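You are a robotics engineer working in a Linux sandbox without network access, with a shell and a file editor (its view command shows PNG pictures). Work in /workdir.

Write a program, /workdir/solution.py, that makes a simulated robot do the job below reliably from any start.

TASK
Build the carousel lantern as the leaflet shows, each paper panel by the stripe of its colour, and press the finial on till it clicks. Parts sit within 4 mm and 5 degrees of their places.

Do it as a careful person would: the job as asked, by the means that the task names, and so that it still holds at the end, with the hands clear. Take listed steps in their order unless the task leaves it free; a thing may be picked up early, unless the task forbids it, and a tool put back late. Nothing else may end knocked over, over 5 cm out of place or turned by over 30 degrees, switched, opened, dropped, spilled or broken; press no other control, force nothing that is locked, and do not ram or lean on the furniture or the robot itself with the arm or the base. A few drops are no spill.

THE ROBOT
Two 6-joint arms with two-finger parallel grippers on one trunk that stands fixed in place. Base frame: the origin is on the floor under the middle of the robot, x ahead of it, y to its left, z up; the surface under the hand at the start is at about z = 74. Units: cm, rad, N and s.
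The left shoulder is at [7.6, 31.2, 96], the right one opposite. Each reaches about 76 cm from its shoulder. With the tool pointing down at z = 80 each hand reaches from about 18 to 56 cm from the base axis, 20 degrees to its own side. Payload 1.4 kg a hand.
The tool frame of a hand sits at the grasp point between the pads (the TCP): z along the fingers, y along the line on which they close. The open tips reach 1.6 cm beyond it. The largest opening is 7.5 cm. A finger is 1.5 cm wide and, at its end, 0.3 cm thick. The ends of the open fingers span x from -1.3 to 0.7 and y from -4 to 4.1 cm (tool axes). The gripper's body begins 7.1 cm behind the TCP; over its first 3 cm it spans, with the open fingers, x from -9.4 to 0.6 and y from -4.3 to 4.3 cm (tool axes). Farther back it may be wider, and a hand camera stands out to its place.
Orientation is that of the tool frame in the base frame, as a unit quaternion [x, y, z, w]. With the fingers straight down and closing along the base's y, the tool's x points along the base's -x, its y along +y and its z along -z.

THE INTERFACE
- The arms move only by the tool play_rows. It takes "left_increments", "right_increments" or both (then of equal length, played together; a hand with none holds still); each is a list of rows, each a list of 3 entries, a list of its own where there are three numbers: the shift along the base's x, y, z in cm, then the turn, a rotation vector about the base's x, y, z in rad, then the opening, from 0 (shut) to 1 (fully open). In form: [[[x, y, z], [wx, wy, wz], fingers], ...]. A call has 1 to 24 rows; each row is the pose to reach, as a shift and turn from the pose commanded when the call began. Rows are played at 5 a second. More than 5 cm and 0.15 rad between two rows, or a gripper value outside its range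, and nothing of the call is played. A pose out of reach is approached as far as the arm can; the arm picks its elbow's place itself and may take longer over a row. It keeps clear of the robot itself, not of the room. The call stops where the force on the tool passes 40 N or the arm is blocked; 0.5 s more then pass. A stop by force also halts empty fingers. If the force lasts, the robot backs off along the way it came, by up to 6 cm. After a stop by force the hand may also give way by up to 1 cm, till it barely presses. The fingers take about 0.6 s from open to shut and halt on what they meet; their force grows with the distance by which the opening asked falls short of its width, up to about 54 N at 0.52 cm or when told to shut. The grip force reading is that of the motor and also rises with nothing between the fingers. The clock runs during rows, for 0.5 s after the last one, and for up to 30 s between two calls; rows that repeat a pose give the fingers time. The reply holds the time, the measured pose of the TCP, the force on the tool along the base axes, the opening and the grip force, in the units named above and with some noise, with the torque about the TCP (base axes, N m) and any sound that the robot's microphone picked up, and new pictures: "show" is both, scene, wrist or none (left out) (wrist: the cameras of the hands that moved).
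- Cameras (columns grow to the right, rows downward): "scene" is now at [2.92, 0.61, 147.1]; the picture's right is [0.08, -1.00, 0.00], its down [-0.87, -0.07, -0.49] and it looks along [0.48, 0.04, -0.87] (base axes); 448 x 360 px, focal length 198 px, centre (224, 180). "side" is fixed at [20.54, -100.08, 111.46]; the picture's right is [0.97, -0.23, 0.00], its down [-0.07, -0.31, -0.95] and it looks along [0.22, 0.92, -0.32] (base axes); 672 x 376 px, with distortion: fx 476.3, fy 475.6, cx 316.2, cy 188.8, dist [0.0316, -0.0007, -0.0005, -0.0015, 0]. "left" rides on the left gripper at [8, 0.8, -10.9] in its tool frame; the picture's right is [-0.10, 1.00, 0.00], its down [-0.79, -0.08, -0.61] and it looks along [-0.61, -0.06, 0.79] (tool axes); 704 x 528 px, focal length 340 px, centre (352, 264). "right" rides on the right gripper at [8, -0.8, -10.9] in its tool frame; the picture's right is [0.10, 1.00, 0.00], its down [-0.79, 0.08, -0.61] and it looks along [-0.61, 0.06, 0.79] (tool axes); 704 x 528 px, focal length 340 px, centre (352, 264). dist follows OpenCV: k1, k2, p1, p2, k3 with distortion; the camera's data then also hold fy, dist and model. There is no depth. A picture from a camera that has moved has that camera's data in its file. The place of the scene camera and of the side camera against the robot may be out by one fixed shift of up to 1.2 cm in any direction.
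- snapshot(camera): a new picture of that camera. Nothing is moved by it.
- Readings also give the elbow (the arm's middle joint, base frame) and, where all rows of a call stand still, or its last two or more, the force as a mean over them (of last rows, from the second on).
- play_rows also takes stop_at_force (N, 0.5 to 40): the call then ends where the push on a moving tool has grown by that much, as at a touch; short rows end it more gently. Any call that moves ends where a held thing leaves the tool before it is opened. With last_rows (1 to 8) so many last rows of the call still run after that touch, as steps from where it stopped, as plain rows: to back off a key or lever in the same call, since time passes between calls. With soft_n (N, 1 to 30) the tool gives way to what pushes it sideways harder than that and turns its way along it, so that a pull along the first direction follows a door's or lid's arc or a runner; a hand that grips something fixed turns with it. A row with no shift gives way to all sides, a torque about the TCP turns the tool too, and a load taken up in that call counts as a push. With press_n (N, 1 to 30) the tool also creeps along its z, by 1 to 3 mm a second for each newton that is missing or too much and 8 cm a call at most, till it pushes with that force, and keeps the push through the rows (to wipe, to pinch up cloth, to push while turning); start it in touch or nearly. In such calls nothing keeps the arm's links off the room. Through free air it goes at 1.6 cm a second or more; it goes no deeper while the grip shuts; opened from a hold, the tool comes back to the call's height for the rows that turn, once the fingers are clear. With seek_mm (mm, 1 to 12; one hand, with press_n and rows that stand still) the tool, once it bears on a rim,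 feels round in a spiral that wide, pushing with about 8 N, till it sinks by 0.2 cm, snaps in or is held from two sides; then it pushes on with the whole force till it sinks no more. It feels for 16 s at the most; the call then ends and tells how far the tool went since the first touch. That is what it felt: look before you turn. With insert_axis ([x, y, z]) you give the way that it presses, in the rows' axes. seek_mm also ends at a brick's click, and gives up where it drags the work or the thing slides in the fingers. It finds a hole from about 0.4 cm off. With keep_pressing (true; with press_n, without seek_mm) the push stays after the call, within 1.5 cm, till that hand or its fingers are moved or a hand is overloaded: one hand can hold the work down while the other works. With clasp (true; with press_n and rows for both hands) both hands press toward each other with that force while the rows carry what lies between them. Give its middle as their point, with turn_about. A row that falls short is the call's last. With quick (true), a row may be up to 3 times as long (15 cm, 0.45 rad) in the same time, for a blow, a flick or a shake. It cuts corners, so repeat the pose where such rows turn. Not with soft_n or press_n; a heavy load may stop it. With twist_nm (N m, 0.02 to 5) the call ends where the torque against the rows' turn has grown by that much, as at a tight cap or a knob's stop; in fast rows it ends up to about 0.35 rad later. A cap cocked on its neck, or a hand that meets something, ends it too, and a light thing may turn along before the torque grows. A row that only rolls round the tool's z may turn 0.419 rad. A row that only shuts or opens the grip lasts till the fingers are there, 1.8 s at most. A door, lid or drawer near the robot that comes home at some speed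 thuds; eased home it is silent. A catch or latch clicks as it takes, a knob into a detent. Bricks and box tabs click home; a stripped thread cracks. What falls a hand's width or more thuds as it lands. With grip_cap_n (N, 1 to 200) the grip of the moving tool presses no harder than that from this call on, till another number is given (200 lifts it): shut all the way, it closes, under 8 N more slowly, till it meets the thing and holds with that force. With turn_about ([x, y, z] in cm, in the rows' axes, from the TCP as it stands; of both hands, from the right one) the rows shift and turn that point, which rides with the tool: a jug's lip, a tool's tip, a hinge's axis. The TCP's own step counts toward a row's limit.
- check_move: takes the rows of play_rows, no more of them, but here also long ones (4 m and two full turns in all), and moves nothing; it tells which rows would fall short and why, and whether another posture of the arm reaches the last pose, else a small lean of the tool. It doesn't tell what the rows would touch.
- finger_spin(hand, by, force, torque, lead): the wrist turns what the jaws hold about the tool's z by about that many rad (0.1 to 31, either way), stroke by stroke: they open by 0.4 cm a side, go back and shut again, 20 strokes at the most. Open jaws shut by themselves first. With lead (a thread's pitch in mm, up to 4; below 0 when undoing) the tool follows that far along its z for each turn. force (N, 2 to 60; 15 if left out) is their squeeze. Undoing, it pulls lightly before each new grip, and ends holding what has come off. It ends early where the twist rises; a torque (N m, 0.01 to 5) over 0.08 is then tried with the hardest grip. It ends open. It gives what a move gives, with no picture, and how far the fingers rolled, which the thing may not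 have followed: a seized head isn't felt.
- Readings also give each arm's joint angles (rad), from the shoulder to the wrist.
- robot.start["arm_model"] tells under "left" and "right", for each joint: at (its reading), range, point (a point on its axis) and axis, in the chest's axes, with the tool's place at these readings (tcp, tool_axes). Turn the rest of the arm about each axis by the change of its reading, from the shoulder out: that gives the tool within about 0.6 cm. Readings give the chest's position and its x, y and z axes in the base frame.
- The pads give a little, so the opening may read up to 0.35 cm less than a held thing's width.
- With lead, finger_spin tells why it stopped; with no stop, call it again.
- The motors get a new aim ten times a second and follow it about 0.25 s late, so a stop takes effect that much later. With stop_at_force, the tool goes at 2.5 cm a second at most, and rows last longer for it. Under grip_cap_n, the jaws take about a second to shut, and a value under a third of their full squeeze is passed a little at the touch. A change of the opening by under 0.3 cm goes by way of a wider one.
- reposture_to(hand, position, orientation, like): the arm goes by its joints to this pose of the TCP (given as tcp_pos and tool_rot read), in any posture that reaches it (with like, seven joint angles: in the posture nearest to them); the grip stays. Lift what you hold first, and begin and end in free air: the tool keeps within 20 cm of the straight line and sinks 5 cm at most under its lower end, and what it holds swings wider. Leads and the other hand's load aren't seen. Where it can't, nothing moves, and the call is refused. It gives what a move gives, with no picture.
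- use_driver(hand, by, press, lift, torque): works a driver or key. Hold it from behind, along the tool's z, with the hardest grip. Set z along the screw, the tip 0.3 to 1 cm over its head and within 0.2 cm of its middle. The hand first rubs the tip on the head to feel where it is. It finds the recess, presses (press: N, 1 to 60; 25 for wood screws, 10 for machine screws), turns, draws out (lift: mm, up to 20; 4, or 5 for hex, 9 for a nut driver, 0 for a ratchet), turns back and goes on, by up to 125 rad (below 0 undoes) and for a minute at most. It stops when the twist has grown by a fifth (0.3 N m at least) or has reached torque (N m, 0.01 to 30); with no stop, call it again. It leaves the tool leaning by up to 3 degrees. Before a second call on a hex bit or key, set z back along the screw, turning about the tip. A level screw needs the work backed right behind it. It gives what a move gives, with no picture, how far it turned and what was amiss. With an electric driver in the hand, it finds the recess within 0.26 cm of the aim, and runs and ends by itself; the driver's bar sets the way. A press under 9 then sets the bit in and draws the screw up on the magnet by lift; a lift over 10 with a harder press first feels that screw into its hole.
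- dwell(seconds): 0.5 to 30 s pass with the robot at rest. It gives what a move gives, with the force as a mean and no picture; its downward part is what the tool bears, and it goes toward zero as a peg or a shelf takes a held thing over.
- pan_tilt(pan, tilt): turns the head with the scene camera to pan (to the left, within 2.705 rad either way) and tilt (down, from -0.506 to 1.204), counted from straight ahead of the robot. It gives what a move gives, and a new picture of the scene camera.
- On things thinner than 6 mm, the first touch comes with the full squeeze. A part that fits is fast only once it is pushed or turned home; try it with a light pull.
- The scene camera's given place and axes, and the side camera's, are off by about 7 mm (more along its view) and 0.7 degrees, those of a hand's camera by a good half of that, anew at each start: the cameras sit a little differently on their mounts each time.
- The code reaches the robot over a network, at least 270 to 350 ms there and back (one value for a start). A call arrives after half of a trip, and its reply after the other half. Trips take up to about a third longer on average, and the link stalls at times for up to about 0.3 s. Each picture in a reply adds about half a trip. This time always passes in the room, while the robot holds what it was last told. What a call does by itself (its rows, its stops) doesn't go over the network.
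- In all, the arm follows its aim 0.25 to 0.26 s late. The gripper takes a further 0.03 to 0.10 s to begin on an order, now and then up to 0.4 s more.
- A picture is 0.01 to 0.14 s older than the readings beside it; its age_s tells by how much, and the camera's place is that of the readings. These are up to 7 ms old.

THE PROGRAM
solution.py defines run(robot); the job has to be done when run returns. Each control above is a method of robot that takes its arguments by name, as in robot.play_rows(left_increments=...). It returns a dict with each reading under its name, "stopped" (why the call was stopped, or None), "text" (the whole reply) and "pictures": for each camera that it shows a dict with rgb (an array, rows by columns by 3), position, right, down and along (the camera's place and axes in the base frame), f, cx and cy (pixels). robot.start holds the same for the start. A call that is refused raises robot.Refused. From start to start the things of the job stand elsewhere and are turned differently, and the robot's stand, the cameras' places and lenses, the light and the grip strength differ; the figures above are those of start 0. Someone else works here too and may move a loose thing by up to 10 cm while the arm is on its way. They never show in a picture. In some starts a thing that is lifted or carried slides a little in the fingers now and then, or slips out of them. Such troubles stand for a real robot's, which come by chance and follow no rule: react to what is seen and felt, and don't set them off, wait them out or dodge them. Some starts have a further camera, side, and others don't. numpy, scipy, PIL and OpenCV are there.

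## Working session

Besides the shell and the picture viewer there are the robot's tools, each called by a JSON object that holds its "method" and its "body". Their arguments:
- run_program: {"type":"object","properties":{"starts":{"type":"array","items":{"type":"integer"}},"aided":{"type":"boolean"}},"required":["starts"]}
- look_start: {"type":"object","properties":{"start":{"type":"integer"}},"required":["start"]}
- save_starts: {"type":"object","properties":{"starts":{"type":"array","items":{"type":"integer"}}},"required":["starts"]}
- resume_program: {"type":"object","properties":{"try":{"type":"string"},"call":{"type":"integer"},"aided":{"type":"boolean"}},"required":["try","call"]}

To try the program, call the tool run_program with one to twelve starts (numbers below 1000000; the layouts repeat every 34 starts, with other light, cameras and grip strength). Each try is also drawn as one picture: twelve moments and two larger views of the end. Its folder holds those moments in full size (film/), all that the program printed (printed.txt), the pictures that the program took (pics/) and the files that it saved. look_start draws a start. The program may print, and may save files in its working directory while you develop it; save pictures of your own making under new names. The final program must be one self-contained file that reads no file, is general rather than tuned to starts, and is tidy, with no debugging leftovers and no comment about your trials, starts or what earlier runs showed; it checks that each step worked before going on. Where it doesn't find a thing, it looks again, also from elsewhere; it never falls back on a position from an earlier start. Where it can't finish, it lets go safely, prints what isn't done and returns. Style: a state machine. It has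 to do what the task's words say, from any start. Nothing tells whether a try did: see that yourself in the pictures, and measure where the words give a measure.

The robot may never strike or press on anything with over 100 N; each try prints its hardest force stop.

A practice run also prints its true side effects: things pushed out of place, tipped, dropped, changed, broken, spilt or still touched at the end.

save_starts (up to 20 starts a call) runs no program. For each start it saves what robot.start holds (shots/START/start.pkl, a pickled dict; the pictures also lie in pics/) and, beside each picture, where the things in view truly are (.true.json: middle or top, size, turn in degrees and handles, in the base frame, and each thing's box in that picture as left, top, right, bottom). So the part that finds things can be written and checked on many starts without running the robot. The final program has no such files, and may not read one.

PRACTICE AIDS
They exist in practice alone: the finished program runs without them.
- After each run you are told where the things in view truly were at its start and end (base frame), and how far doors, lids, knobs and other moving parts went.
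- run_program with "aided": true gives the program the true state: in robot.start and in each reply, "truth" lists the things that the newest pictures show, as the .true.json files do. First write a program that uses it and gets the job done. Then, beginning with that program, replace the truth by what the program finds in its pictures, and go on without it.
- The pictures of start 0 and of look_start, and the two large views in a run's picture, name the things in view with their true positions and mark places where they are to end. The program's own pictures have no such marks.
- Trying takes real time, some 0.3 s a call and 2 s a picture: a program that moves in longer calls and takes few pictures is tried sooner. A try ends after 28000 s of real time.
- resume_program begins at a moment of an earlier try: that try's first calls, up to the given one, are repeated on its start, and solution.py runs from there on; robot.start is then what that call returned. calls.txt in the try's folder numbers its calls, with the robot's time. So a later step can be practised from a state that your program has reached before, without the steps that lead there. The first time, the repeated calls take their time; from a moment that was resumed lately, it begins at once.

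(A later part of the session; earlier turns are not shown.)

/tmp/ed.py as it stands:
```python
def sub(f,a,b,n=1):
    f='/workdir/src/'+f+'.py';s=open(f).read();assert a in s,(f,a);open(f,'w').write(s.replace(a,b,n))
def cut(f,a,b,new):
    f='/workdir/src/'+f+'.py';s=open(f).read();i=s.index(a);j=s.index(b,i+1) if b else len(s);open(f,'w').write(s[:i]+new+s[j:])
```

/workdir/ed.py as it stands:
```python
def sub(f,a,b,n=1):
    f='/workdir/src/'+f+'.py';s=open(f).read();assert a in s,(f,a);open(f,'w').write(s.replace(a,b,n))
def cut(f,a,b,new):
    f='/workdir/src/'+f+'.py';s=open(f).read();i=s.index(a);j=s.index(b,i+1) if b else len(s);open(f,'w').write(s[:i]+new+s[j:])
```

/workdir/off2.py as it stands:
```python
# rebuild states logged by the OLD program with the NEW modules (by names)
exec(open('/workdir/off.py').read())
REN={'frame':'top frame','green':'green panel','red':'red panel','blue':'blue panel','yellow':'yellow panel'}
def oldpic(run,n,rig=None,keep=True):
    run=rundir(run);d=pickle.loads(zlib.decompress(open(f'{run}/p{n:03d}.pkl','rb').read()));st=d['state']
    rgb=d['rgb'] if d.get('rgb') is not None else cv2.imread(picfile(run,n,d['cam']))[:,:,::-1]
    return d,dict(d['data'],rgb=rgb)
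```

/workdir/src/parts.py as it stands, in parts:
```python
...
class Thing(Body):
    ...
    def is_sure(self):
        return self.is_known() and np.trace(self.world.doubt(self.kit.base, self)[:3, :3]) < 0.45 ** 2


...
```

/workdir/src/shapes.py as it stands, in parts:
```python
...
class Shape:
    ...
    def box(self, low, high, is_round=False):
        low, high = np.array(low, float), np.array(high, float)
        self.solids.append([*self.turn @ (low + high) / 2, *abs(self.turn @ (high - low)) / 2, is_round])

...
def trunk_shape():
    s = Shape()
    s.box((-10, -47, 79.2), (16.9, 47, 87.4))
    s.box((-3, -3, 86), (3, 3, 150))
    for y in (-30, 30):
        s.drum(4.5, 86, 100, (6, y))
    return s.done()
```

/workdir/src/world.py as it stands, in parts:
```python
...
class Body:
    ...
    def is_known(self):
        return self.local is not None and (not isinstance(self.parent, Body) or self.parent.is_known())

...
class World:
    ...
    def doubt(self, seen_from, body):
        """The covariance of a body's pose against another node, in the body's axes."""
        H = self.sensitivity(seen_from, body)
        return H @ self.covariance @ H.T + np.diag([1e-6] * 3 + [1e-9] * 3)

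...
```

```bash
cd /workdir && python - <<'EOF'
exec(open('ed.py').read())
sub('shapes','s.box((-3, -3, 86), (3, 3, 150))','s.box((-3, -3, 86), (3, 3, 135))')
sub('parts',"        return self.is_known() and np.trace(self.world.doubt(self.kit.base, self)[:3, :3]) < 0.45 ** 2",
"        base = self.kit.base\n        return self.is_known() and base.is_known() and np.trace(self.world.doubt(base, self)[:3, :3]) < 0.45 ** 2")
EOF
python t19.py v 36 2>&1 | cut -c1-350
```

```text
   0     guess table [(0.33, 61.0, -1.0)]
   0 table True (0.6506669645458063, np.float64(4.2243810332393975e-05), 602.9218985085149)
   0     guess base [(0.64, 42.0, -2.0), (0.3, 38.0, -2.0), (0.29, 44.0, -54.0), (0.28, 46.0, -69.0)]
   0 base True (0.9002696721025759, np.float64(0.0006638612107317982), 246.30721610750356)
   0     guess rack [(0.51, 41.0, 32.0), (0.42, 36.0, 18.0), (0.41, 36.0, 33.0), (0.41, 38.0, 28.0)]
   0 rack True (0.834929031510283, np.float64(0.005257607764582426), 270.90725554135804)
   0     guess leaflet [(0.76, 61.0, -1.0), (0.39, 59.0, -5.0), (0.37, 59.0, 3.0), (0.35, 63.0, -5.0)]
   0 leaflet True (0.9915996178352098, np.float64(0.0008990734149523111), 237.3868752338718)
   0     guess tray [(0.64, 40.0, -33.0), (0.53, 40.0, -27.0), (0.49, 40.0, -22.0), (0.43, 35.0, -33.0)]
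   0 tray True (0.7767790359829015, np.float64(0.0011031720993593993), 228.46567361131895)
   0     guess carousel [(0.28, 44.0, -23.0), (0.27, 39.0, 4.0)]
   0 carousel False (0.7767790359829015, np.float64(0.0011031720993593993), 228.46567361131895)
   0     guess top frame [(0.88, 43.0, -43.0), (0.52, 49.0, -40.0), (0.52, 38.0, -2.0), (0.51, 40.0, -37.0)]
   0 top frame True (0.9580747541268361, np.float64(0.0014581138171178018), 159.13853668740933)
36 scene table(60.9,-1.0,74.0 y0 t0) leaflet(60.5,-1.0,74.0 y-3 t29) base(42.3,-1.6,76.8 y178 t0) e1.0 rack(41.8,31.3,74.8 y2 t0) tray(39.3,-33.3,74.8 y3 t0) e0.9 tea light 1:? tea light 2:? carousel:? top frame(42.8,-43.2,75.7 y24 t0) e0.8~ finial:? 4s
   0 2 base True [   1.     0.1 1867.7]
   0 2 rack True [  0.8   1.4 211.4]
   0 2 tray True [  0.8   0.2 773.9]
   0     guess tea light 1 [(0.33, 62.0, 7.0), (0.27, 34.0, 3.0)]
   0 2 tea light 1 False [  0.3   0.1 129.7]
   0     guess tea light 2 [(0.33, 62.0, 7.0), (0.27, 34.0, 3.0)]
   0 2 tea light 2 False [  0.3   0.  101.5]
   0     guess carousel [(0.38, 42.0, 5.0), (0.36, 42.0, 2.0), (0.31, 39.0, 2.0), (0.27, 38.0, 5.0)]
   0 2 carousel False [  0.1   0.1 660. ]
   0 2 top frame True [  0.5   0.1 163.7]
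   0     guess finial [(1.0, 41.0, 3.0), (0.96, 41.0, -4.0), (0.89, 42.0, -6.0), (0.84, 43.0, 2.0)]
   0 2 finial False [  0.4   0.  124.6]
   0 3 base True [   0.9    0.7 1980.5]
   0 3 rack None 0
   0 3 tray True [  0.6   0.  440.4]
   0     guess tea light 1 [(0.25, 47.0, -3.0)]
   0 3 tea light 1 False [  0.4   0.1 160.9]
   0     guess tea light 2 [(0.25, 47.0, -3.0)]
   0 3 tea light 2 False [  0.4   0.1 161. ]
   0     guess carousel [(0.29, 44.0, -25.0)]
   0 3 carousel True [  0.8   0.  138.2]
   0 3 top frame True [  0.9   1.5 472.6]
   0     guess finial [(0.97, 40.0, 4.0), (0.93, 43.0, 2.0), (0.87, 40.0, -1.0), (0.86, 41.0, -5.0)]
   0 3 finial False [  0.3   0.1 129.6]
   0 4 base True [   1.     0.4 1910.5]
   0 4 rack True [  1.   10.7 887.5]
   0 4 tray True [  0.8  17.2 972.3]
   0     guess tea light 1 []
   0 4 tea light 1 False 0
   0     guess tea light 2 []
   0 4 tea light 2 False 0
   0 4 carousel True [  0.8   6.8 202.5]
   0 4 top frame True [   0.8    1.5 1090. ]
   0     guess finial [(0.99, 40.0, -5.0), (0.96, 43.0, -5.0), (0.95, 40.0, 2.0), (0.92, 43.0, 1.0)]
   0 4 finial False [  0.3   0.  129. ]
   0 5 base True [   1.     0.  1880.6]
   0 5 rack True [   0.9    6.1 2002.4]
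   0 5 tray True [ 1.   1.3 73.2]
   0     guess tea light 1 [(0.97, 31.0, 17.0), (0.76, 25.0, 43.0), (0.49, 62.0, 7.0), (0.31, 25.0, 40.0)]
   0 5 tea light 1 True [ 1.   0.  83.7]
   0     guess tea light 2 [(0.98, 31.0, 17.0), (0.76, 25.0, 43.0), (0.49, 62.0, 7.0), (0.31, 25.0, 40.0)]
   0 5 tea light 2 True [ 1.   0.1 96.5]
   0 5 carousel True [  1.   12.6 304.4]
   0 5 top frame None 0
   0     guess finial [(1.0, 41.0, -7.0), (0.95, 41.0, -1.0), (0.93, 43.0, 2.0), (0.9, 42.0, -5.0)]
   0 5 finial True [  0.7   0.  105. ]
   0 6 base True [   0.9    0.1 1914.6]
   0 6 rack True [   1.    14.2 1657.2]
   0 6 tray None 0
   0 6 tea light 1 None 0
   0 6 tea light 2 None 0
   0 6 carousel None 0
   0 6 top frame None 0
   0     guess finial [(0.95, 42.0, -8.0), (0.92, 42.0, -5.0), (0.74, 44.0, -9.0), (0.71, 42.0, -1.0)]
   0 6 finial True [  0.7 142.4 104.9]
   0 7 base True [   1.     0.1 1885.5]
   0 7 rack True [   1.     1.4 3268.3]
   0     guess tray []
   0 7 tray False [  0.6 200.3 221.1]
   0 7 tea light 1 True [  1.    1.1 128.3]
   0 7 tea light 2 None 0
   0 7 carousel True [  0.9   3.9 531.3]
   0 7 top frame None 0
   0 7 finial True [  0.7 257.8  93.5]
   0 8 base True [   0.9    0.  1268.8]
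   0 8 rack True [   0.9   15.4 2740. ]
   0 8 tray True [  1.    3.2 119.9]
   0 8 tea light 1 True [  1.    5.1 182.3]
   0 8 tea light 2 None 0
   0 8 carousel None 0
   0 8 top frame None 0
   0     guess finial [(0.58, 43.0, 2.0), (0.55, 40.0, 5.0), (0.47, 43.0, 5.0), (0.44, 39.0, 2.0)]
   0 8 finial False [  0.3   0.1 107.1]
   0   order ['green', 'red', 'blue', 'yellow'] [[0.3 0.  0.  0. ]
 [0.  0.5 0.  0. ]
 [0.  0.  0.6 0. ]
 [0.  0.  0.  0.7]]
36 wrist table(61.1,-1.2,74.0 y0 t0) leaflet(60.7,-1.1,73.9 y-3 t29) base(42.4,-1.8,76.8 y178 t0) e0.8 rack(41.8,31.0,74.8 y2 t0) tray(39.6,-33.4,74.8 y3 t0) e0.8 tea light 1(31.7,16.8,74.8 y-1 t1) e0.8 tea light 2(25.1,43.1,74.0 y-2 t0) e0.8 carousel(43.5,-22.7,80.6 y-2 t0) e0.8 top frame(43.2,-43.3,75.7 y24 t0) e0.8 finial(41.1,-5.9,75.9 y-0 t7) 
```

```bash
cd /workdir && ls && wc -l src/*.py && cat mk.sh ed.py && cat src/geom.py src/kin.py
```

```text
__pycache__
an10.py
an11.py
an5.pkl
an5.py
an6.py
an7.py
an8.py
an9.py
arm1.pkl
ba.py
cams9.pkl
cams9b.pkl
chk.py
dev.py
dry.py
ed.py
fitarm.py
fitarm2.py
fitarm3.py
fitbase.py
gridv.py
kin0.py
log.txt
mk.sh
mos.py
off.py
off2.py
offold.py
old
ortho.py
pics
plot.py
reach1.py
res.py
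runs
shots
solution.py
src
start0
t1.py
t10.py
t11.py
t12.py
t13.py
t14.py
t15.py
t16.py
t17.py
t18.py
t19.py
t2.py
t3.py
t4.py
t5.py
t6.py
t7.py
t8.py
t9.py
tri0.py
tt.py
v
viz.py
   333 src/arm.py
    37 src/debug.py
    17 src/ex1.py
    29 src/ex10.py
    31 src/ex2.py
    22 src/ex3.py
    15 src/ex4.py
    18 src/ex5.py
    67 src/ex6.py
    76 src/ex7.py
    38 src/ex8.py
   103 src/ex9.py
    49 src/explore_lib.py
   129 src/geom.py
    94 src/kin.py
   441 src/parts.py
   185 src/plan.py
   327 src/shapes.py
   189 src/skills.py
    18 src/truth.py
   312 src/vision.py
   149 src/world.py
  2679 total
#!/bin/sh
cd /workdir; cat src/geom.py src/kin.py src/shapes.py src/world.py src/vision.py src/arm.py src/plan.py src/parts.py src/skills.py $(for m in "$@"; do echo src/$m.py; done) > solution.py; python -m py_compile solution.py
def sub(f,a,b,n=1):
    f='/workdir/src/'+f+'.py';s=open(f).read();assert a in s,(f,a);open(f,'w').write(s.replace(a,b,n))
def cut(f,a,b,new):
    f='/workdir/src/'+f+'.py';s=open(f).read();i=s.index(a);j=s.index(b,i+1) if b else len(s);open(f,'w').write(s[:i]+new+s[j:])
import contextlib
import enum
import itertools
import math

import cv2
import numpy as np
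from scipy.spatial import cKDTree
from scipy.spatial.distance import cdist
from scipy.spatial.transform import Rotation

UP = np.array([0.0, 0.0, 1.0])
HERE = np.eye(4)
TABLE_Z = 74.0
QUARTER = math.pi / 2
DEGREE = math.pi / 180
RANDOM = np.random.default_rng(1)


# ---------------------------------------------------------------- poses

def rot(vector):
    return cv2.Rodrigues(np.asarray(vector, float))[0]


def rotvec(R):
    axis = 0.5 * np.array([R[2, 1] - R[1, 2], R[0, 2] - R[2, 0], R[1, 0] - R[0, 1]])
    sine, cosine = math.sqrt(axis @ axis), 0.5 * (R[0, 0] + R[1, 1] + R[2, 2] - 1.0)
    if cosine < -0.9:
        return Rotation.from_matrix(R).as_rotvec()
    return axis * (math.atan2(sine, cosine) / sine if sine > 1e-9 else 1.0)


def rot_x(turn):
    return rot([turn, 0.0, 0.0])


def rot_y(turn):
    return rot([0.0, turn, 0.0])


def rot_z(turn):
    return rot([0.0, 0.0, turn])


def pose(position=(0, 0, 0), turn=None):
    out = np.eye(4)
    out[:3, 3] = position
    if turn is not None:
        out[:3, :3] = turn
    return out


def inv(T):
    return pose(-T[:3, :3].T @ T[:3, 3], T[:3, :3].T)


def apply(T, points):
    return np.asarray(points, float) @ T[:3, :3].T + T[:3, 3]


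def shifted(T, shift):
    return pose(T[:3, 3] + np.asarray(shift, float), T[:3, :3])


def hat(v):
    return np.array([[0.0, -v[2], v[1]], [v[2], 0.0, -v[0]], [-v[1], v[0], 0.0]])


def sweep(turn):
    W = hat(turn)
    return np.eye(3) + W / 2 + W @ W / 6


def screw(twist):
    """The pose that a small twist (shift, turn) leads to."""
    return pose(sweep(twist[3:]) @ twist[:3], rot(twist[3:]))


def unscrew(T):
    turn = rotvec(T[:3, :3])
    return np.concatenate([np.linalg.solve(sweep(turn), T[:3, 3]), turn])


def adjoint(T):
    out = np.zeros((6, 6))
    out[:3, :3] = out[3:, 3:] = T[:3, :3]
    out[:3, 3:] = hat(T[:3, 3]) @ T[:3, :3]
    return out


def between(A, B, share):
    """The pose so far along the straight way from A to B."""
    return pose(A[:3, 3] + share * (B[:3, 3] - A[:3, 3]),
                rot(share * rotvec(B[:3, :3] @ A[:3, :3].T)) @ A[:3, :3])


def distance(A, B):
    return float(np.linalg.norm(A[:3, 3] - B[:3, 3]))


def angle(A, B):
    return float(np.linalg.norm(rotvec(B[:3, :3] @ A[:3, :3].T)))


def unit(v):
    v = np.asarray(v, float)
    return v / max(np.linalg.norm(v), 1e-12)


def wrap(turn, period=2 * math.pi):
    return (turn + period / 2) % period - period / 2


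def yaw_of(T):
    return math.atan2(T[1, 0] - T[0, 1], T[0, 0] + T[1, 1])


def tilt_of(T):
    return math.acos(min(1.0, max(-1.0, T[2, 2])))


def around(point, size):
    return np.asarray(point) + size * np.array([(1, 1, 0), (1, -1, 0), (-1, 1, 0), (-1, -1, 0), (0, 0, 0)], float)


def down(yaw=0.0, pitch=0.0, roll=0.0):
    """Tool axes with the fingers down; pitch leans them away from the camera's side."""
    return rot_z(yaw) @ rot_y(-pitch) @ rot_x(roll) @ np.diag([-1.0, 1.0, -1.0])


# ---------------------------------------------------------------- arm kinematics
# Joints, alike for both arms: heading, shoulder, elbow, wrist pitch, wrist swing, roll.

HANDS = ("left", "right")
SIDE = {"left": 1.0, "right": -1.0}
UPPER_ARM, FOREARM, FOREARM_BEND = 26.4, math.hypot(24.5, 6.0), math.atan2(6.0, 24.5)
WRIST_LINK = 7.395
TCP_FROM_WRIST = np.array([4.4, 0.0, 16.63])
JOINT_LOW = np.array([-2.5, -1.535, 0.24, -1.535, -1.535, -2.059])
JOINT_HIGH = np.array([2.5, 2.059, 3.054, 1.535, 1.535, 2.059])
FLIP = np.diag([-1.0, 1.0, -1.0])


def other(hand):
    return "left" if hand == "right" else "right"


def shoulder(hand):
    return np.array([6.0, 30.0 * SIDE[hand], 96.0])


def joints_from_reading(hand, angles):
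    s = SIDE[hand]
    return np.array([-s * angles[0], angles[1], angles[3], angles[4],
                     s * (angles[5] - math.pi / 2), s * angles[6]])


def chain(hand, q):
    """The tool's pose, and a point on and the direction of each joint's axis."""
    ch, sh = math.cos(q[0]), math.sin(q[0])
    ahead, across = np.array([ch, sh, 0.0]), np.array([-sh, ch, 0.0])
    p0 = shoulder(hand)
    p1 = p0 + 2.0 * ahead
    p2 = p1 + UPPER_ARM * (math.sin(q[1]) * ahead + math.cos(q[1]) * UP)
    a = q[1] + q[2] - FOREARM_BEND
    p3 = p2 + FOREARM * (math.sin(a) * ahead + math.cos(a) * UP)
    a = q[1] + q[2] + q[3] - math.pi
    swing_axis = math.cos(a) * ahead - math.sin(a) * UP
    link = math.sin(a) * ahead + math.cos(a) * UP
    p4 = p3 - WRIST_LINK * link
    c, s = math.cos(q[4]), math.sin(q[4])
    side, back = c * across + s * link, c * link - s * across
    c, s = math.cos(q[5]), math.sin(q[5])
    R = np.array([-c * swing_axis - s * side, c * side - s * swing_axis, -back]).T
    return (pose(p4 + R @ TCP_FROM_WRIST, R), np.array([p0, p1, p2, p3, p4, p4]),
            np.array([UP, across, across, across, swing_axis, back]))


def forward(hand, q):
    return chain(hand, q)[0]


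def jacobian(hand, q):
    T, points, axes = chain(hand, q)
    return np.vstack([np.cross(axes, T[:3, 3] - points).T, axes.T])


def inverse(hand, T):
    """The elbow-up joints for a tool pose, or None beyond the arm's length."""
    R = T[:3, :3]
    w = T[:3, 3] - R @ TCP_FROM_WRIST - shoulder(hand)
    heading = math.atan2(w[1], w[0])
    ch, sh = math.cos(heading), math.sin(heading)
    M = np.array([[ch, sh, 0.0], [-sh, ch, 0.0], [0.0, 0.0, 1.0]]) @ R @ FLIP
    pitch = math.atan2(M[0, 2], M[2, 2])
    swing = -math.asin(min(1.0, max(-1.0, M[1, 2])))
    roll = math.atan2(M[1, 0], M[1, 1])
    r = math.hypot(w[0], w[1]) - 2.0 + WRIST_LINK * math.sin(pitch)
    z = w[2] + WRIST_LINK * math.cos(pitch)
    c = (r * r + z * z - UPPER_ARM ** 2 - FOREARM ** 2) / (2 * UPPER_ARM * FOREARM)
    if abs(c) >= 1.0:
        return None
    bend = math.acos(c)
    lift = math.atan2(r, z) - math.atan2(FOREARM * math.sin(bend), UPPER_ARM + FOREARM * c)
    elbow = bend + FOREARM_BEND
    return np.array([heading, lift, elbow, wrap(pitch + math.pi - lift - elbow), swing, roll])


def joint_margin(q):
    """How far (rad) the nearest joint is from its end; negative when out of reach."""
    if q is None:
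        return -1.0
    room = np.minimum(q - JOINT_LOW, JOINT_HIGH - q)
    room[2] = min(0.5 * (q[2] - JOINT_LOW[2] - 0.15), JOINT_HIGH[2] - q[2])
    return float(room.min())


def camera_mount(hand):
    """The nominal pose of a hand's camera in its tool frame."""
    s = SIDE[hand]
    R = np.array([[-0.0975 * s, 0.9952, 0.0], [-0.7871, -0.077 * s, -0.612], [-0.6091, -0.0597 * s, 0.7908]]).T
    return pose([8.0, 0.78 * s, -10.9], Rotation.from_matrix(R).as_matrix())
```

```bash
cd /workdir && cat src/shapes.py src/world.py
```

```text
# ---------------------------------------------------------------- what the things look like

# Hue and its half width (degrees), then the ranges of saturation and of brightness.
TONES = {
    "any": (0, 360, 0.0, 1.0, 0.0, 1.0),
    "lacquer": (3, 16, 0.33, 1.0, 0.10, 0.70),
    "red": (358, 13, 0.45, 1.0, 0.52, 1.0),
    "green": (132, 28, 0.33, 1.0, 0.20, 1.0),
    "blue": (222, 18, 0.42, 1.0, 0.25, 1.0),
    "yellow": (49, 9, 0.58, 1.0, 0.55, 1.0),
    "gold": (45, 11, 0.62, 1.0, 0.18, 1.0),
    "bamboo": (41, 14, 0.16, 0.72, 0.25, 1.0),
    "white": (0, 360, 0.0, 0.14, 0.88, 1.0),
    "paper": (0, 360, 0.0, 0.16, 0.58, 1.0),
    "slate": (165, 50, 0.05, 0.33, 0.15, 0.62),
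}
TONE_NAMES = list(TONES)
TONE_TABLE = np.array(list(TONES.values()), np.float32)
EDGE_STEP, FINE_STEP = 0.22, 0.14


class Shape:
    """Solids that block and hide, edges to measure, and coloured spots to search by."""

    def __init__(self):
        self.turn = np.eye(3)
        self.solids, self.lines, self.rounds, self.spots = [], [], [], []

    def quarters(self):
        """What is added in the loop over this is repeated on all four sides."""
        for k in range(4):
            self.turn = rot_z(k * QUARTER).round()
            yield k
        self.turn = np.eye(3)

    def box(self, low, high, is_round=False):
        low, high = np.array(low, float), np.array(high, float)
        self.solids.append([*self.turn @ (low + high) / 2, *abs(self.turn @ (high - low)) / 2, is_round])

    def drum(self, radius, bottom, top, at=(0, 0)):
        self.box((at[0] - radius, at[1] - radius, bottom), (at[0] + radius, at[1] + radius, top), True)

    def edge(self, points, tangents, inward, tone):
        columns = [np.broadcast_to(v, points.shape) @ self.turn.T for v in (points, tangents, inward)]
        marks = np.tile([TONE_NAMES.index(tone), len(self.lines)], (len(points), 1))
        self.lines.append(np.hstack(columns + [marks]))

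    def line(self, a, b, inward, tone):
        a, b = np.array(a, float), np.array(b, float)
        count = max(1, min(40, int((np.linalg.norm(b - a) - 0.2) / EDGE_STEP)))
        shares = (np.arange(count)[:, None] + 1.0) / (count + 1.0)
        self.edge(a + shares * (b - a), (b - a) / (count + 1.0), np.array(inward, float), tone)

    def ring(self, radius, z, tone, at=(0, 0), inward=1.0, rise=0.0):
        count = max(10, min(72, int(2 * math.pi * radius / EDGE_STEP)))
        turns = np.arange(count) * 2 * math.pi / count
        out = np.stack([np.cos(turns), np.sin(turns), 0 * turns], 1)
        self.edge(radius * out + [*at, z], np.cross(UP, out) * 2 * math.pi * radius / count,
                  rise * UP - inward * out, tone)

    def outline(self, corners, tone, inward=1.0):
        corners = np.array(corners, float)
        for a, b in zip(corners, np.roll(corners, -1, 0)):
            self.line(a, b, inward * unit(corners.mean(0) - (a + b) / 2), tone)

    def square(self, x0, x1, y0, y1, z, tone, inward=1.0):
        self.outline([(x0, y0, z), (x1, y0, z), (x1, y1, z), (x0, y1, z)], tone, inward)

    def block(self, low, high, tone):
        self.box(low, high)
        ends = np.array([low, high], float)
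        for axis in range(3):
            for i, j in itertools.product((0, 1), repeat=2):
                a = ends[np.roll([0, i, j], axis), [0, 1, 2]]
                b = ends[np.roll([1, i, j], axis), [0, 1, 2]]
                self.line(a, b, np.sign(ends.mean(0) - (a + b) / 2), tone)

    def turned(self, profile, tone, at=(0, 0)):
        """A round piece, by the (radius, z) corners of its profile from below."""
        self.rounds.append((np.array(profile, float), TONE_NAMES.index(tone), np.array([*at, 0.0])))
        for (r0, z0), (r1, z1) in zip(profile, profile[1:]):
            if z1 > z0:
                self.drum(min(r0, r1), z0, z1, at)

    def patch(self, xs, ys, zs, tone, weight=1.0):
        points = np.array(list(itertools.product(xs, ys, zs)), float) @ self.turn.T
        self.spots += [[*p, TONE_NAMES.index(tone), weight] for p in points]

    def halo(self, radius, z, tone, weight=1.0, count=10):
        for turn in np.arange(count) * 2 * math.pi / count:
            self.patch([radius * math.cos(turn)], [radius * math.sin(turn)], [z], tone, weight)

    def done(self):
        self.solids = np.array(self.solids, float)
        self.spots = np.array(self.spots, float).reshape(-1, 5)
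        self.lines = np.vstack(self.lines) if self.lines else np.zeros((0, 11))
        return self

    def edges(self, eye):
        """Rows of point, tangent, inward, tone and edge number, with the round pieces' outlines."""
        rows = [self.lines]
        number = self.lines[-1, 10] if len(self.lines) else 0
        for profile, tone, at in self.rounds:
            for side in (-1, 1):
                number += 1
                for part in silhouette(profile, eye - at, side):
                    rows.append(np.hstack([part[:, :3] + at, part[:, 3:], np.tile([tone, number], (len(part), 1))]))
        return np.vstack(rows)


def silhouette(profile, eye, side):
    """The lines and arcs where one side of a round piece turns away from the eye: point, tangent, inward."""
    bearing, apart = math.atan2(eye[1], eye[0]), max(math.hypot(eye[0], eye[1]), 1e-6)
    rise = np.diff(profile, axis=0)
    cosines = (profile[:-1, 0] + rise[:, 0] * (eye[2] - profile[:-1, 1]) / np.maximum(rise[:, 1], 1e-9)) / apart
    limits = np.arccos(np.clip(cosines, -1.0, 1.0))
    normals = rise[:, ::-1] * [1.0, -1.0] / np.linalg.norm(rise, axis=1)[:, None]
    for k, (radius, z) in enumerate(profile[:-1]):
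        if abs(cosines[k]) < 0.95:
            out = rot_z(bearing + side * limits[k])[:, 0]
            count = max(1, int(np.linalg.norm(rise[k]) / FINE_STEP))
            step = (rise[k, 0] * out + rise[k, 1] * UP) / count
            points = radius * out + z * UP + (np.arange(count)[:, None] + 0.5) * step
            yield np.hstack([points, np.tile([*step, *-out], (count, 1))])
        count = int(abs(limits[k] - limits[k - 1]) * radius / FINE_STEP + 0.5)
        if k > 0 and count and normals[k] @ rise[k - 1] > 0:
            step = (limits[k] - limits[k - 1]) / count
            turns = bearing + side * (limits[k - 1] + (np.arange(count) + 0.5) * step)
            out = np.stack([np.cos(turns), np.sin(turns), 0 * turns], 1)
            normal = normals[k] + normals[k - 1]
            yield np.hstack([radius * out + z * UP, np.cross(UP, out) * radius * step,
                             -normal[0] * out - normal[1] * UP])


STRIPES = ("green", "blue", "red", "yellow")      # round the base, from its +x side to the left
RACK_ORDER = ("green", "red", "blue", "yellow")
RACK_SLOTS = (-8.7, -2.9, 2.9, 8.7)
BASE_TOP = 76.8
BOARD_TOP = 74.8
BASE_HALF, BOARD_HALF = (9.6, 9.6), (12.5, 16.5)
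SOCKET = 7.0
WELL = 3.6
WELL_DEPTH = 0.6
POST_HEIGHT = 13.0
TENON = 2.0
SPINDLE_HEIGHT = 9.1
PANEL_HALF, PANEL_HEIGHT = 6.55, 12.8
FRAME_THICKNESS = 0.8
BAR_Y, PANEL_Y = -4.0, 8.5
SPINDLE_AT, PEG_AT, PEG_HEIGHT = (8.7, -11.5), (4.5, 10.5), 5.8


def base_shape():
    s = Shape()
    s.box((-9.6, -9.6, -2.8), (9.6, 9.6, 0))
    s.box((-10, -10, -2.8), (10, 10, -2.3))
    for k in s.quarters():
        s.line((9.59, -9.59, 0), (9.59, 9.59, 0), (-1, 0, 0), "lacquer")
        s.square(SOCKET - 0.63, SOCKET + 0.63, SOCKET - 0.63, SOCKET + 0.63, 0, "lacquer", -1)
        s.square(7.7, 9.1, -4.5, 4.5, 0.05, STRIPES[k])
        s.patch([8.4], np.linspace(-3.9, 3.9, 7), [0], STRIPES[k], 1.5)
        s.patch([8.6], [-8.6, -6, 6], [0], "lacquer", 0.7)
        s.patch([6.3], [-4, 0, 4], [0], "lacquer", 0.7)
        s.patch([11.3], [-8, -4, 0, 4, 8], [-2.8], "lacquer", -0.5)
    for y in (-WELL, WELL):
        s.ring(1.9, 0, "lacquer", (0, y), -1)
    s.ring(0.43, 0, "lacquer", (0, 0), -1)
    return s.done()


def board_shape():
    s = Shape()
    s.block((-12.5, -16.5, -0.8), (12.5, 16.5, 0), "bamboo")
    for y in (-16.5, 16.0):
        s.block((-12.5, y, 0), (12.5, y + 0.5, 0.32), "bamboo")
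    return s


def rack_shape():
    s = board_shape()
    s.block((SPINDLE_AT[0] - 1.2, SPINDLE_AT[1] - 1.2, 0), (SPINDLE_AT[0] + 1.2, SPINDLE_AT[1] + 1.2, TENON), "bamboo")
    s.patch(np.linspace(-11, 11, 6), [-15, -11, -8], [0], "bamboo", 0.5)
    s.patch([-11.5], [-3, 2, 7, 12, 15], [0], "bamboo", 0.5)
    s.patch([-14], np.linspace(-15, 15, 7), [-0.8], "bamboo", -0.5)
    s.patch(np.linspace(-11, 11, 6), [-18], [-0.8], "bamboo", -0.5)
    for x, y, side in itertools.product(RACK_SLOTS, (PANEL_Y - 4.5, PANEL_Y + 4.5), (-0.56, 0.56)):
        s.block((x + side - 0.25, y - 0.8, 0), (x + side + 0.25, y + 0.8, 2.5), "bamboo")
    return s.done()


def bar_shape():
    s = Shape()
    s.block((-10.7, -1.6, 0), (10.7, 1.6, TENON), "bamboo")
    return s.done()


def tray_shape():
    s = board_shape()
    for y in (-11.5, -1.5):
        s.block((-9, y - 0.5, 0), (9, y + 0.5, 0.9), "bamboo")
    s.turned([(0.3, 0), (0.3, PEG_HEIGHT), (0, PEG_HEIGHT)], "bamboo", PEG_AT)
    s.patch(np.linspace(-11, 11, 6), np.linspace(-15, 15, 7), [0], "bamboo", 0.5)
    s.patch([-14, 14], np.linspace(-15, 15, 7), [-0.8], "bamboo", -0.7)
    s.patch(np.linspace(-11, 11, 6), [-18, 18], [-0.8], "bamboo", -0.7)
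    return s.done()


def post_shape():
    """Grooved on its +x and -y faces; the origin is on the shoulder above the tenon."""
    s = Shape()
    s.block((-0.9, -0.9, 0), (0.9, 0.9, POST_HEIGHT), "bamboo")
    for side in (-1, 1):
        s.line((0.9, 0.25 * side, 0), (0.9, 0.25 * side, POST_HEIGHT), (0, side, 0), "bamboo")
        s.line((0.25 * side, -0.9, 0), (0.25 * side, -0.9, POST_HEIGHT), (side, 0, 0), "bamboo")
    s.block((-0.6, -0.6, -TENON), (0.6, 0.6, 0), "bamboo")
    s.turned([(0.35, POST_HEIGHT), (0.35, POST_HEIGHT + 0.85), (0.13, POST_HEIGHT + 1.3)], "bamboo")
    s.patch([0], [0], np.linspace(1, 12, 8), "bamboo")
    return s.done()


def panel_shape(colour):
    """It faces along x; the origin is in the middle of its lower edge."""
    s = Shape()
    s.block((-0.17, -PANEL_HALF, 0), (0.17, PANEL_HALF, PANEL_HEIGHT), "bamboo")
    for x in (-0.17, 0.17):
        s.outline([(x, -5.76, 0.82), (x, 5.76, 0.82), (x, 5.76, 12.0), (x, -5.76, 12.0)], colour)
    s.patch([0], [-5.1, -3.9, 3.9, 5.1], [1.4, 2.6, 10.2, 11.4], colour)
    return s.done()


def spindle_shape():
    s = Shape()
    s.turned([(0, -TENON), (0.18, -TENON), (0.4, 0.3 - TENON), (0.4, 0), (0.8, 0), (0.8, 2.95), (0.3, 3.55), (0.3, 8.87),
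              (0.17, SPINDLE_HEIGHT), (0, SPINDLE_HEIGHT)], "bamboo")
    s.patch([0], [0], np.linspace(0.5, 8.5, 8), "bamboo")
    return s.done()


def light_shape():
    s = Shape()
    s.turned([(0, 0.08), (1.78, 0.08), (1.78, 1.77)], "any")
    s.ring(1.8, 1.77, "white")
    s.halo(0.5, 1.77, "white", count=4)
    s.halo(1.2, 1.77, "white", count=8)
    s.halo(3.2, 1.0, "white", -1.0, 12)
    return s.done()


def carousel_shape():
    """The origin is where it bears on the spindle, level with the ring's upper rim."""
    s = Shape()
    s.drum(4.45, -0.5, -0.2)
    s.ring(4.7, 0, "red", rise=-1.0)
    s.ring(4.5, 0, "red", inward=-1.0)
    s.turned([(0, -0.6), (4.7, -0.6), (4.7, 0)], "red")
    s.solids.pop()
    s.turned([(0.7, 0), (0.7, 1.95), (0.47, 2.2), (0, 2.2)], "bamboo")
    for turn in np.arange(14) * math.pi / 7:
        s.drum(0.3, -3.55, -0.6, 4.35 * rot_z(turn)[:2, 0])
    s.halo(4.6, -0.1, "red", 1.0, 16)
    s.halo(3.0, -0.2, "gold", 0.7, 16)
    s.halo(6.2, -0.2, "red", -0.4, 12)
    return s.done()


def frame_shape():
    """The origin is in the middle of its underside."""
    s, top = Shape(), FRAME_THICKNESS
    for _ in s.quarters():
        s.box((5.9, -8.4, 0), (8.4, 8.4, top))
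        s.box((0, -0.9, 0), (5.9, 0.9, top))
        for z, rise in ((0, 1), (top, -1)):
            s.line((8.4, -8.4, z), (8.4, 8.4, z), (-1, 0, rise), "lacquer")
            s.square(0.9, 5.9, 0.9, 5.9, z, "lacquer", -1)
            s.ring(0.43, z, "lacquer", (SOCKET, SOCKET), -1)
        s.patch([7.2], [-7.8, -5, -2.5, 0, 2.5, 5], [top], "lacquer")
        s.patch([2.2, 4.2], [0], [top], "lacquer")
        s.patch([2.6, 4.2], [2.6, 4.2], [top], "lacquer", -0.7)
        s.patch([10], [-7, -2.5, 2.5, 7], [0.4], "lacquer", -0.7)
    s.turned([(0.39, top), (0.39, top + 0.85), (0.29, top + 1.0), (0, top + 1.0)], "bamboo")
    return s.done()


def finial_shape():
    s = Shape()
    s.turned([(0, 0), (1.0, 0), (1.0, 1.1), (1.36, 1.6), (1.4, 2.05), (1.34, 2.45), (0.19, 4.0), (0, 4.0)], "gold")
    s.halo(0.7, 2.2, "gold", count=6)
    s.patch([0], [0], [0.6, 1.4, 3.2], "gold")
    s.halo(3.0, 1.6, "gold", -0.7, 12)
    return s.done()


def table_shape():
    """The table, by the middle of its top, with the wall and the shelf at its left end."""
    s = Shape()
    s.box((-40, -60, -10), (40, 60, 0))
    s.box((-33, 60.5, -10), (60, 70, 80))
    s.box((2, 46, 21), (60, 61, 70))
    for side in (-1, 1):
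        s.line((40 * side, -54, 0), (40 * side, 54, 0), (-side, 0, 0), "slate")
        s.line((-34, 60 * side, 0), (34, 60 * side, 0), (0, -side, 0), "slate")
        for inset, weight in ((2.0, 1.0), (-2.0, -1.0)):
            s.patch([side * (40 - inset)], np.linspace(-54, 54, 15), [0], "slate", weight)
            s.patch(np.linspace(-34, 34, 15), [side * (60 - inset)], [0], "slate", weight)
    return s.done()


def leaflet_shape():
    """The sheet on its stand, by the middle of its lower edge; its z runs up the sheet."""
    s = Shape()
    s.box((0, -21, 0), (1, 21, 31))
    s.outline([(0, -21, 0), (0, 21, 0), (0, 21, 31), (0, -21, 31)], "paper")
    for inset, weight in ((1.0, 1.0), (-1.5, -1.0)):
        s.patch([0], np.linspace(-19, 19, 12), [inset, 31 - inset], "paper", weight)
        s.patch([0], [inset - 21, 21 - inset], np.linspace(2, 29, 9), "paper", weight)
    return s.done()


def trunk_shape():
    s = Shape()
    s.box((-10, -47, 79.2), (16.9, 47, 87.4))
    s.box((-3, -3, 86), (3, 3, 135))
    for y in (-30, 30):
        s.drum(4.5, 86, 100, (6, y))
    return s.done()


# ---------------------------------------------------------------- the estimate of where everything is

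STATE_SIZE = 200


class Body:
    """A thing with an uncertain pose, which rides with its parent."""

    def __init__(self, world, name, shape=None):
        self.world, self.name, self.shape = world, name, shape
        self.parent, self.local = None, None
        self.is_snug = False      # it sits so firmly in its parent that the two are measured as one
        self.slots = world.reserve(self, 6)

    def pose(self):
        return self.local if self.parent is None else self.parent.pose() @ self.local

    def jacobian(self):
        J = np.zeros((6, STATE_SIZE)) if self.parent is None else self.parent.jacobian()
        J[:, self.slots] += adjoint(self.pose())
        return J

    def correct(self, step):
        if self.local is not None:
            self.local = self.local @ screw(step[self.slots])

    def is_known(self):
        return self.local is not None and (not isinstance(self.parent, Body) or self.parent.is_known())

    def rides_on(self, node):
        return self is node or self.parent is node or (isinstance(self.parent, Body) and self.parent.rides_on(node))

    def family(self):
        """The body and all that rides on it, each with its pose in the body's frame."""
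        riders = [n for n in self.world.nodes if isinstance(n, Body) and n.parent is self and n.local is not None]
        return [(self, HERE)] + [(b, rider.local @ T) for rider in riders for b, T in rider.family()]

    def spread(self, sigma, about=None):
        """The covariance, in the body's axes, of shifts and turns along the axes of a pose, or its own."""
        A = np.eye(6) if about is None else adjoint(inv(self.pose()) @ about)
        return (A * np.square(sigma)) @ A.T


class World:
    """One Kalman filter over the errors of both arms, their cameras and all things."""

    def __init__(self):
        self.covariance = np.zeros((STATE_SIZE, STATE_SIZE))
        self.nodes, self.arms, self.used = [], [], 0

    def reserve(self, node, size):
        self.nodes.append(node)
        self.used += size
        return slice(self.used - size, self.used)

    def things(self):
        return [n for n in self.nodes if isinstance(n, Body) and n.shape is not None and n.is_known()]

    def put(self, body, local, sigma, parent=None, about=None):
        body.parent, body.local, body.is_snug = parent, local, False
        self.covariance[body.slots, :] = 0.0
        self.covariance[:, body.slots] = 0.0
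        self.loosen(body, sigma, about)

    def loosen(self, body, sigma, about=None):
        self.covariance[body.slots, body.slots] += body.spread(sigma, about)

    def attach(self, body, parent):
        """From now on the body rides with this parent; where it is stays as known."""
        F = np.eye(STATE_SIZE)
        F[body.slots] = self.sensitivity(parent, body)
        body.local = body.pose() if parent is None else inv(parent.pose()) @ body.pose()
        body.parent, body.is_snug = parent, False
        self.covariance = F @ self.covariance @ F.T

    @staticmethod
    def sensitivity(seen_from, body):
        J = body.jacobian() if seen_from is None else body.jacobian() - seen_from.jacobian()
        return adjoint(inv(body.pose())) @ J

    def doubt(self, seen_from, body):
        """The covariance of a body's pose against another node, in the body's axes."""
        H = self.sensitivity(seen_from, body)
        return H @ self.covariance @ H.T + np.diag([1e-6] * 3 + [1e-9] * 3)

    def measure(self, seen_from, body, seen, information, pull):
        """Takes in that the body was seen near the pose `seen`, with this information about it."""
        total = np.zeros(STATE_SIZE)
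        for _ in range(3):
            H = self.sensitivity(seen_from, body)
            here = body.pose() if seen_from is None else inv(seen_from.pose()) @ body.pose()
            PH = self.covariance @ H.T
            gain = PH @ np.linalg.inv(np.eye(6) + information @ H @ PH)
            step = gain @ (pull + information @ (unscrew(inv(here) @ seen) + H @ total)) - total
            for node in self.nodes:
                node.correct(step)
            total += step
        self.covariance -= gain @ information @ PH.T
        self.covariance = (self.covariance + self.covariance.T) / 2


class Solids:
    """The boxes and drums of some bodies, ready for tests of distance and of sight."""

    def __init__(self, placed):
        rows = [np.zeros((0, 16))]
        for shape, T in placed:
            back = inv(T)
            turn = np.tile(back[:3, :3].ravel(), (len(shape.solids), 1))
            rows.append(np.hstack([turn, back[:3, 3] - shape.solids[:, :3], shape.solids[:, 3:]]))
        rows = np.vstack(rows)
        self.turn, self.offset = rows[:, :9].reshape(-1, 3, 3), rows[:, 9:12, None]
        self.half, self.is_round = rows[:, 12:15, None], rows[:, 15] > 0

    def gap(self, balls):
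        """The least room between these solids and some balls (x, y, z, radius)."""
        if len(self.half) == 0 or len(balls) == 0:
            return 99.0
        p = np.abs(self.turn @ balls[:, :3].T + self.offset)
        p[self.is_round, 0] = np.hypot(p[self.is_round, 0], p[self.is_round, 1])
        p[self.is_round, 1] = 0.0
        p -= self.half
        outside = np.sqrt(np.square(np.maximum(p, 0.0)).sum(1))
        return float((outside + np.minimum(p.max(1), 0.0) - balls[:, 3]).min())

    def hide(self, points, eye, grow):
        p = self.turn @ points.T + self.offset
        d = self.turn @ (eye - points).T + 1e-9
        half = np.maximum(self.half + grow, 1e-3)
        near, far = (-half * np.sign(d) - p) / d, (half * np.sign(d) - p) / d
        p, d = p[self.is_round, :2], d[self.is_round, :2]
        a, b = (d * d).sum(1), (p * d).sum(1)
        root = b * b - a * ((p * p).sum(1) - half[self.is_round, 0] ** 2)
        root = np.sign(root) * np.sqrt(np.abs(root))
        near[self.is_round, 0], far[self.is_round, 0] = (-b - root) / a, (root - b) / a
        near, far = near.max(1), far.min(1)
        return ((near < far) & (far > 0.0) & (near < 1.0)).any(0)


def balls_hide(balls, points, eye, grow):
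    rays = points - eye
    length = np.linalg.norm(rays, axis=1)
    centres = balls[:, :3] - eye
    along = np.clip(centres @ (rays / length[:, None]).T, 0.0, None)
    reach = np.minimum(along, length)
    apart = np.square(centres).sum(1)[:, None] - 2 * along * reach + reach * reach
    return (apart < np.square(balls[:, 3:] + grow)).any(0)
```

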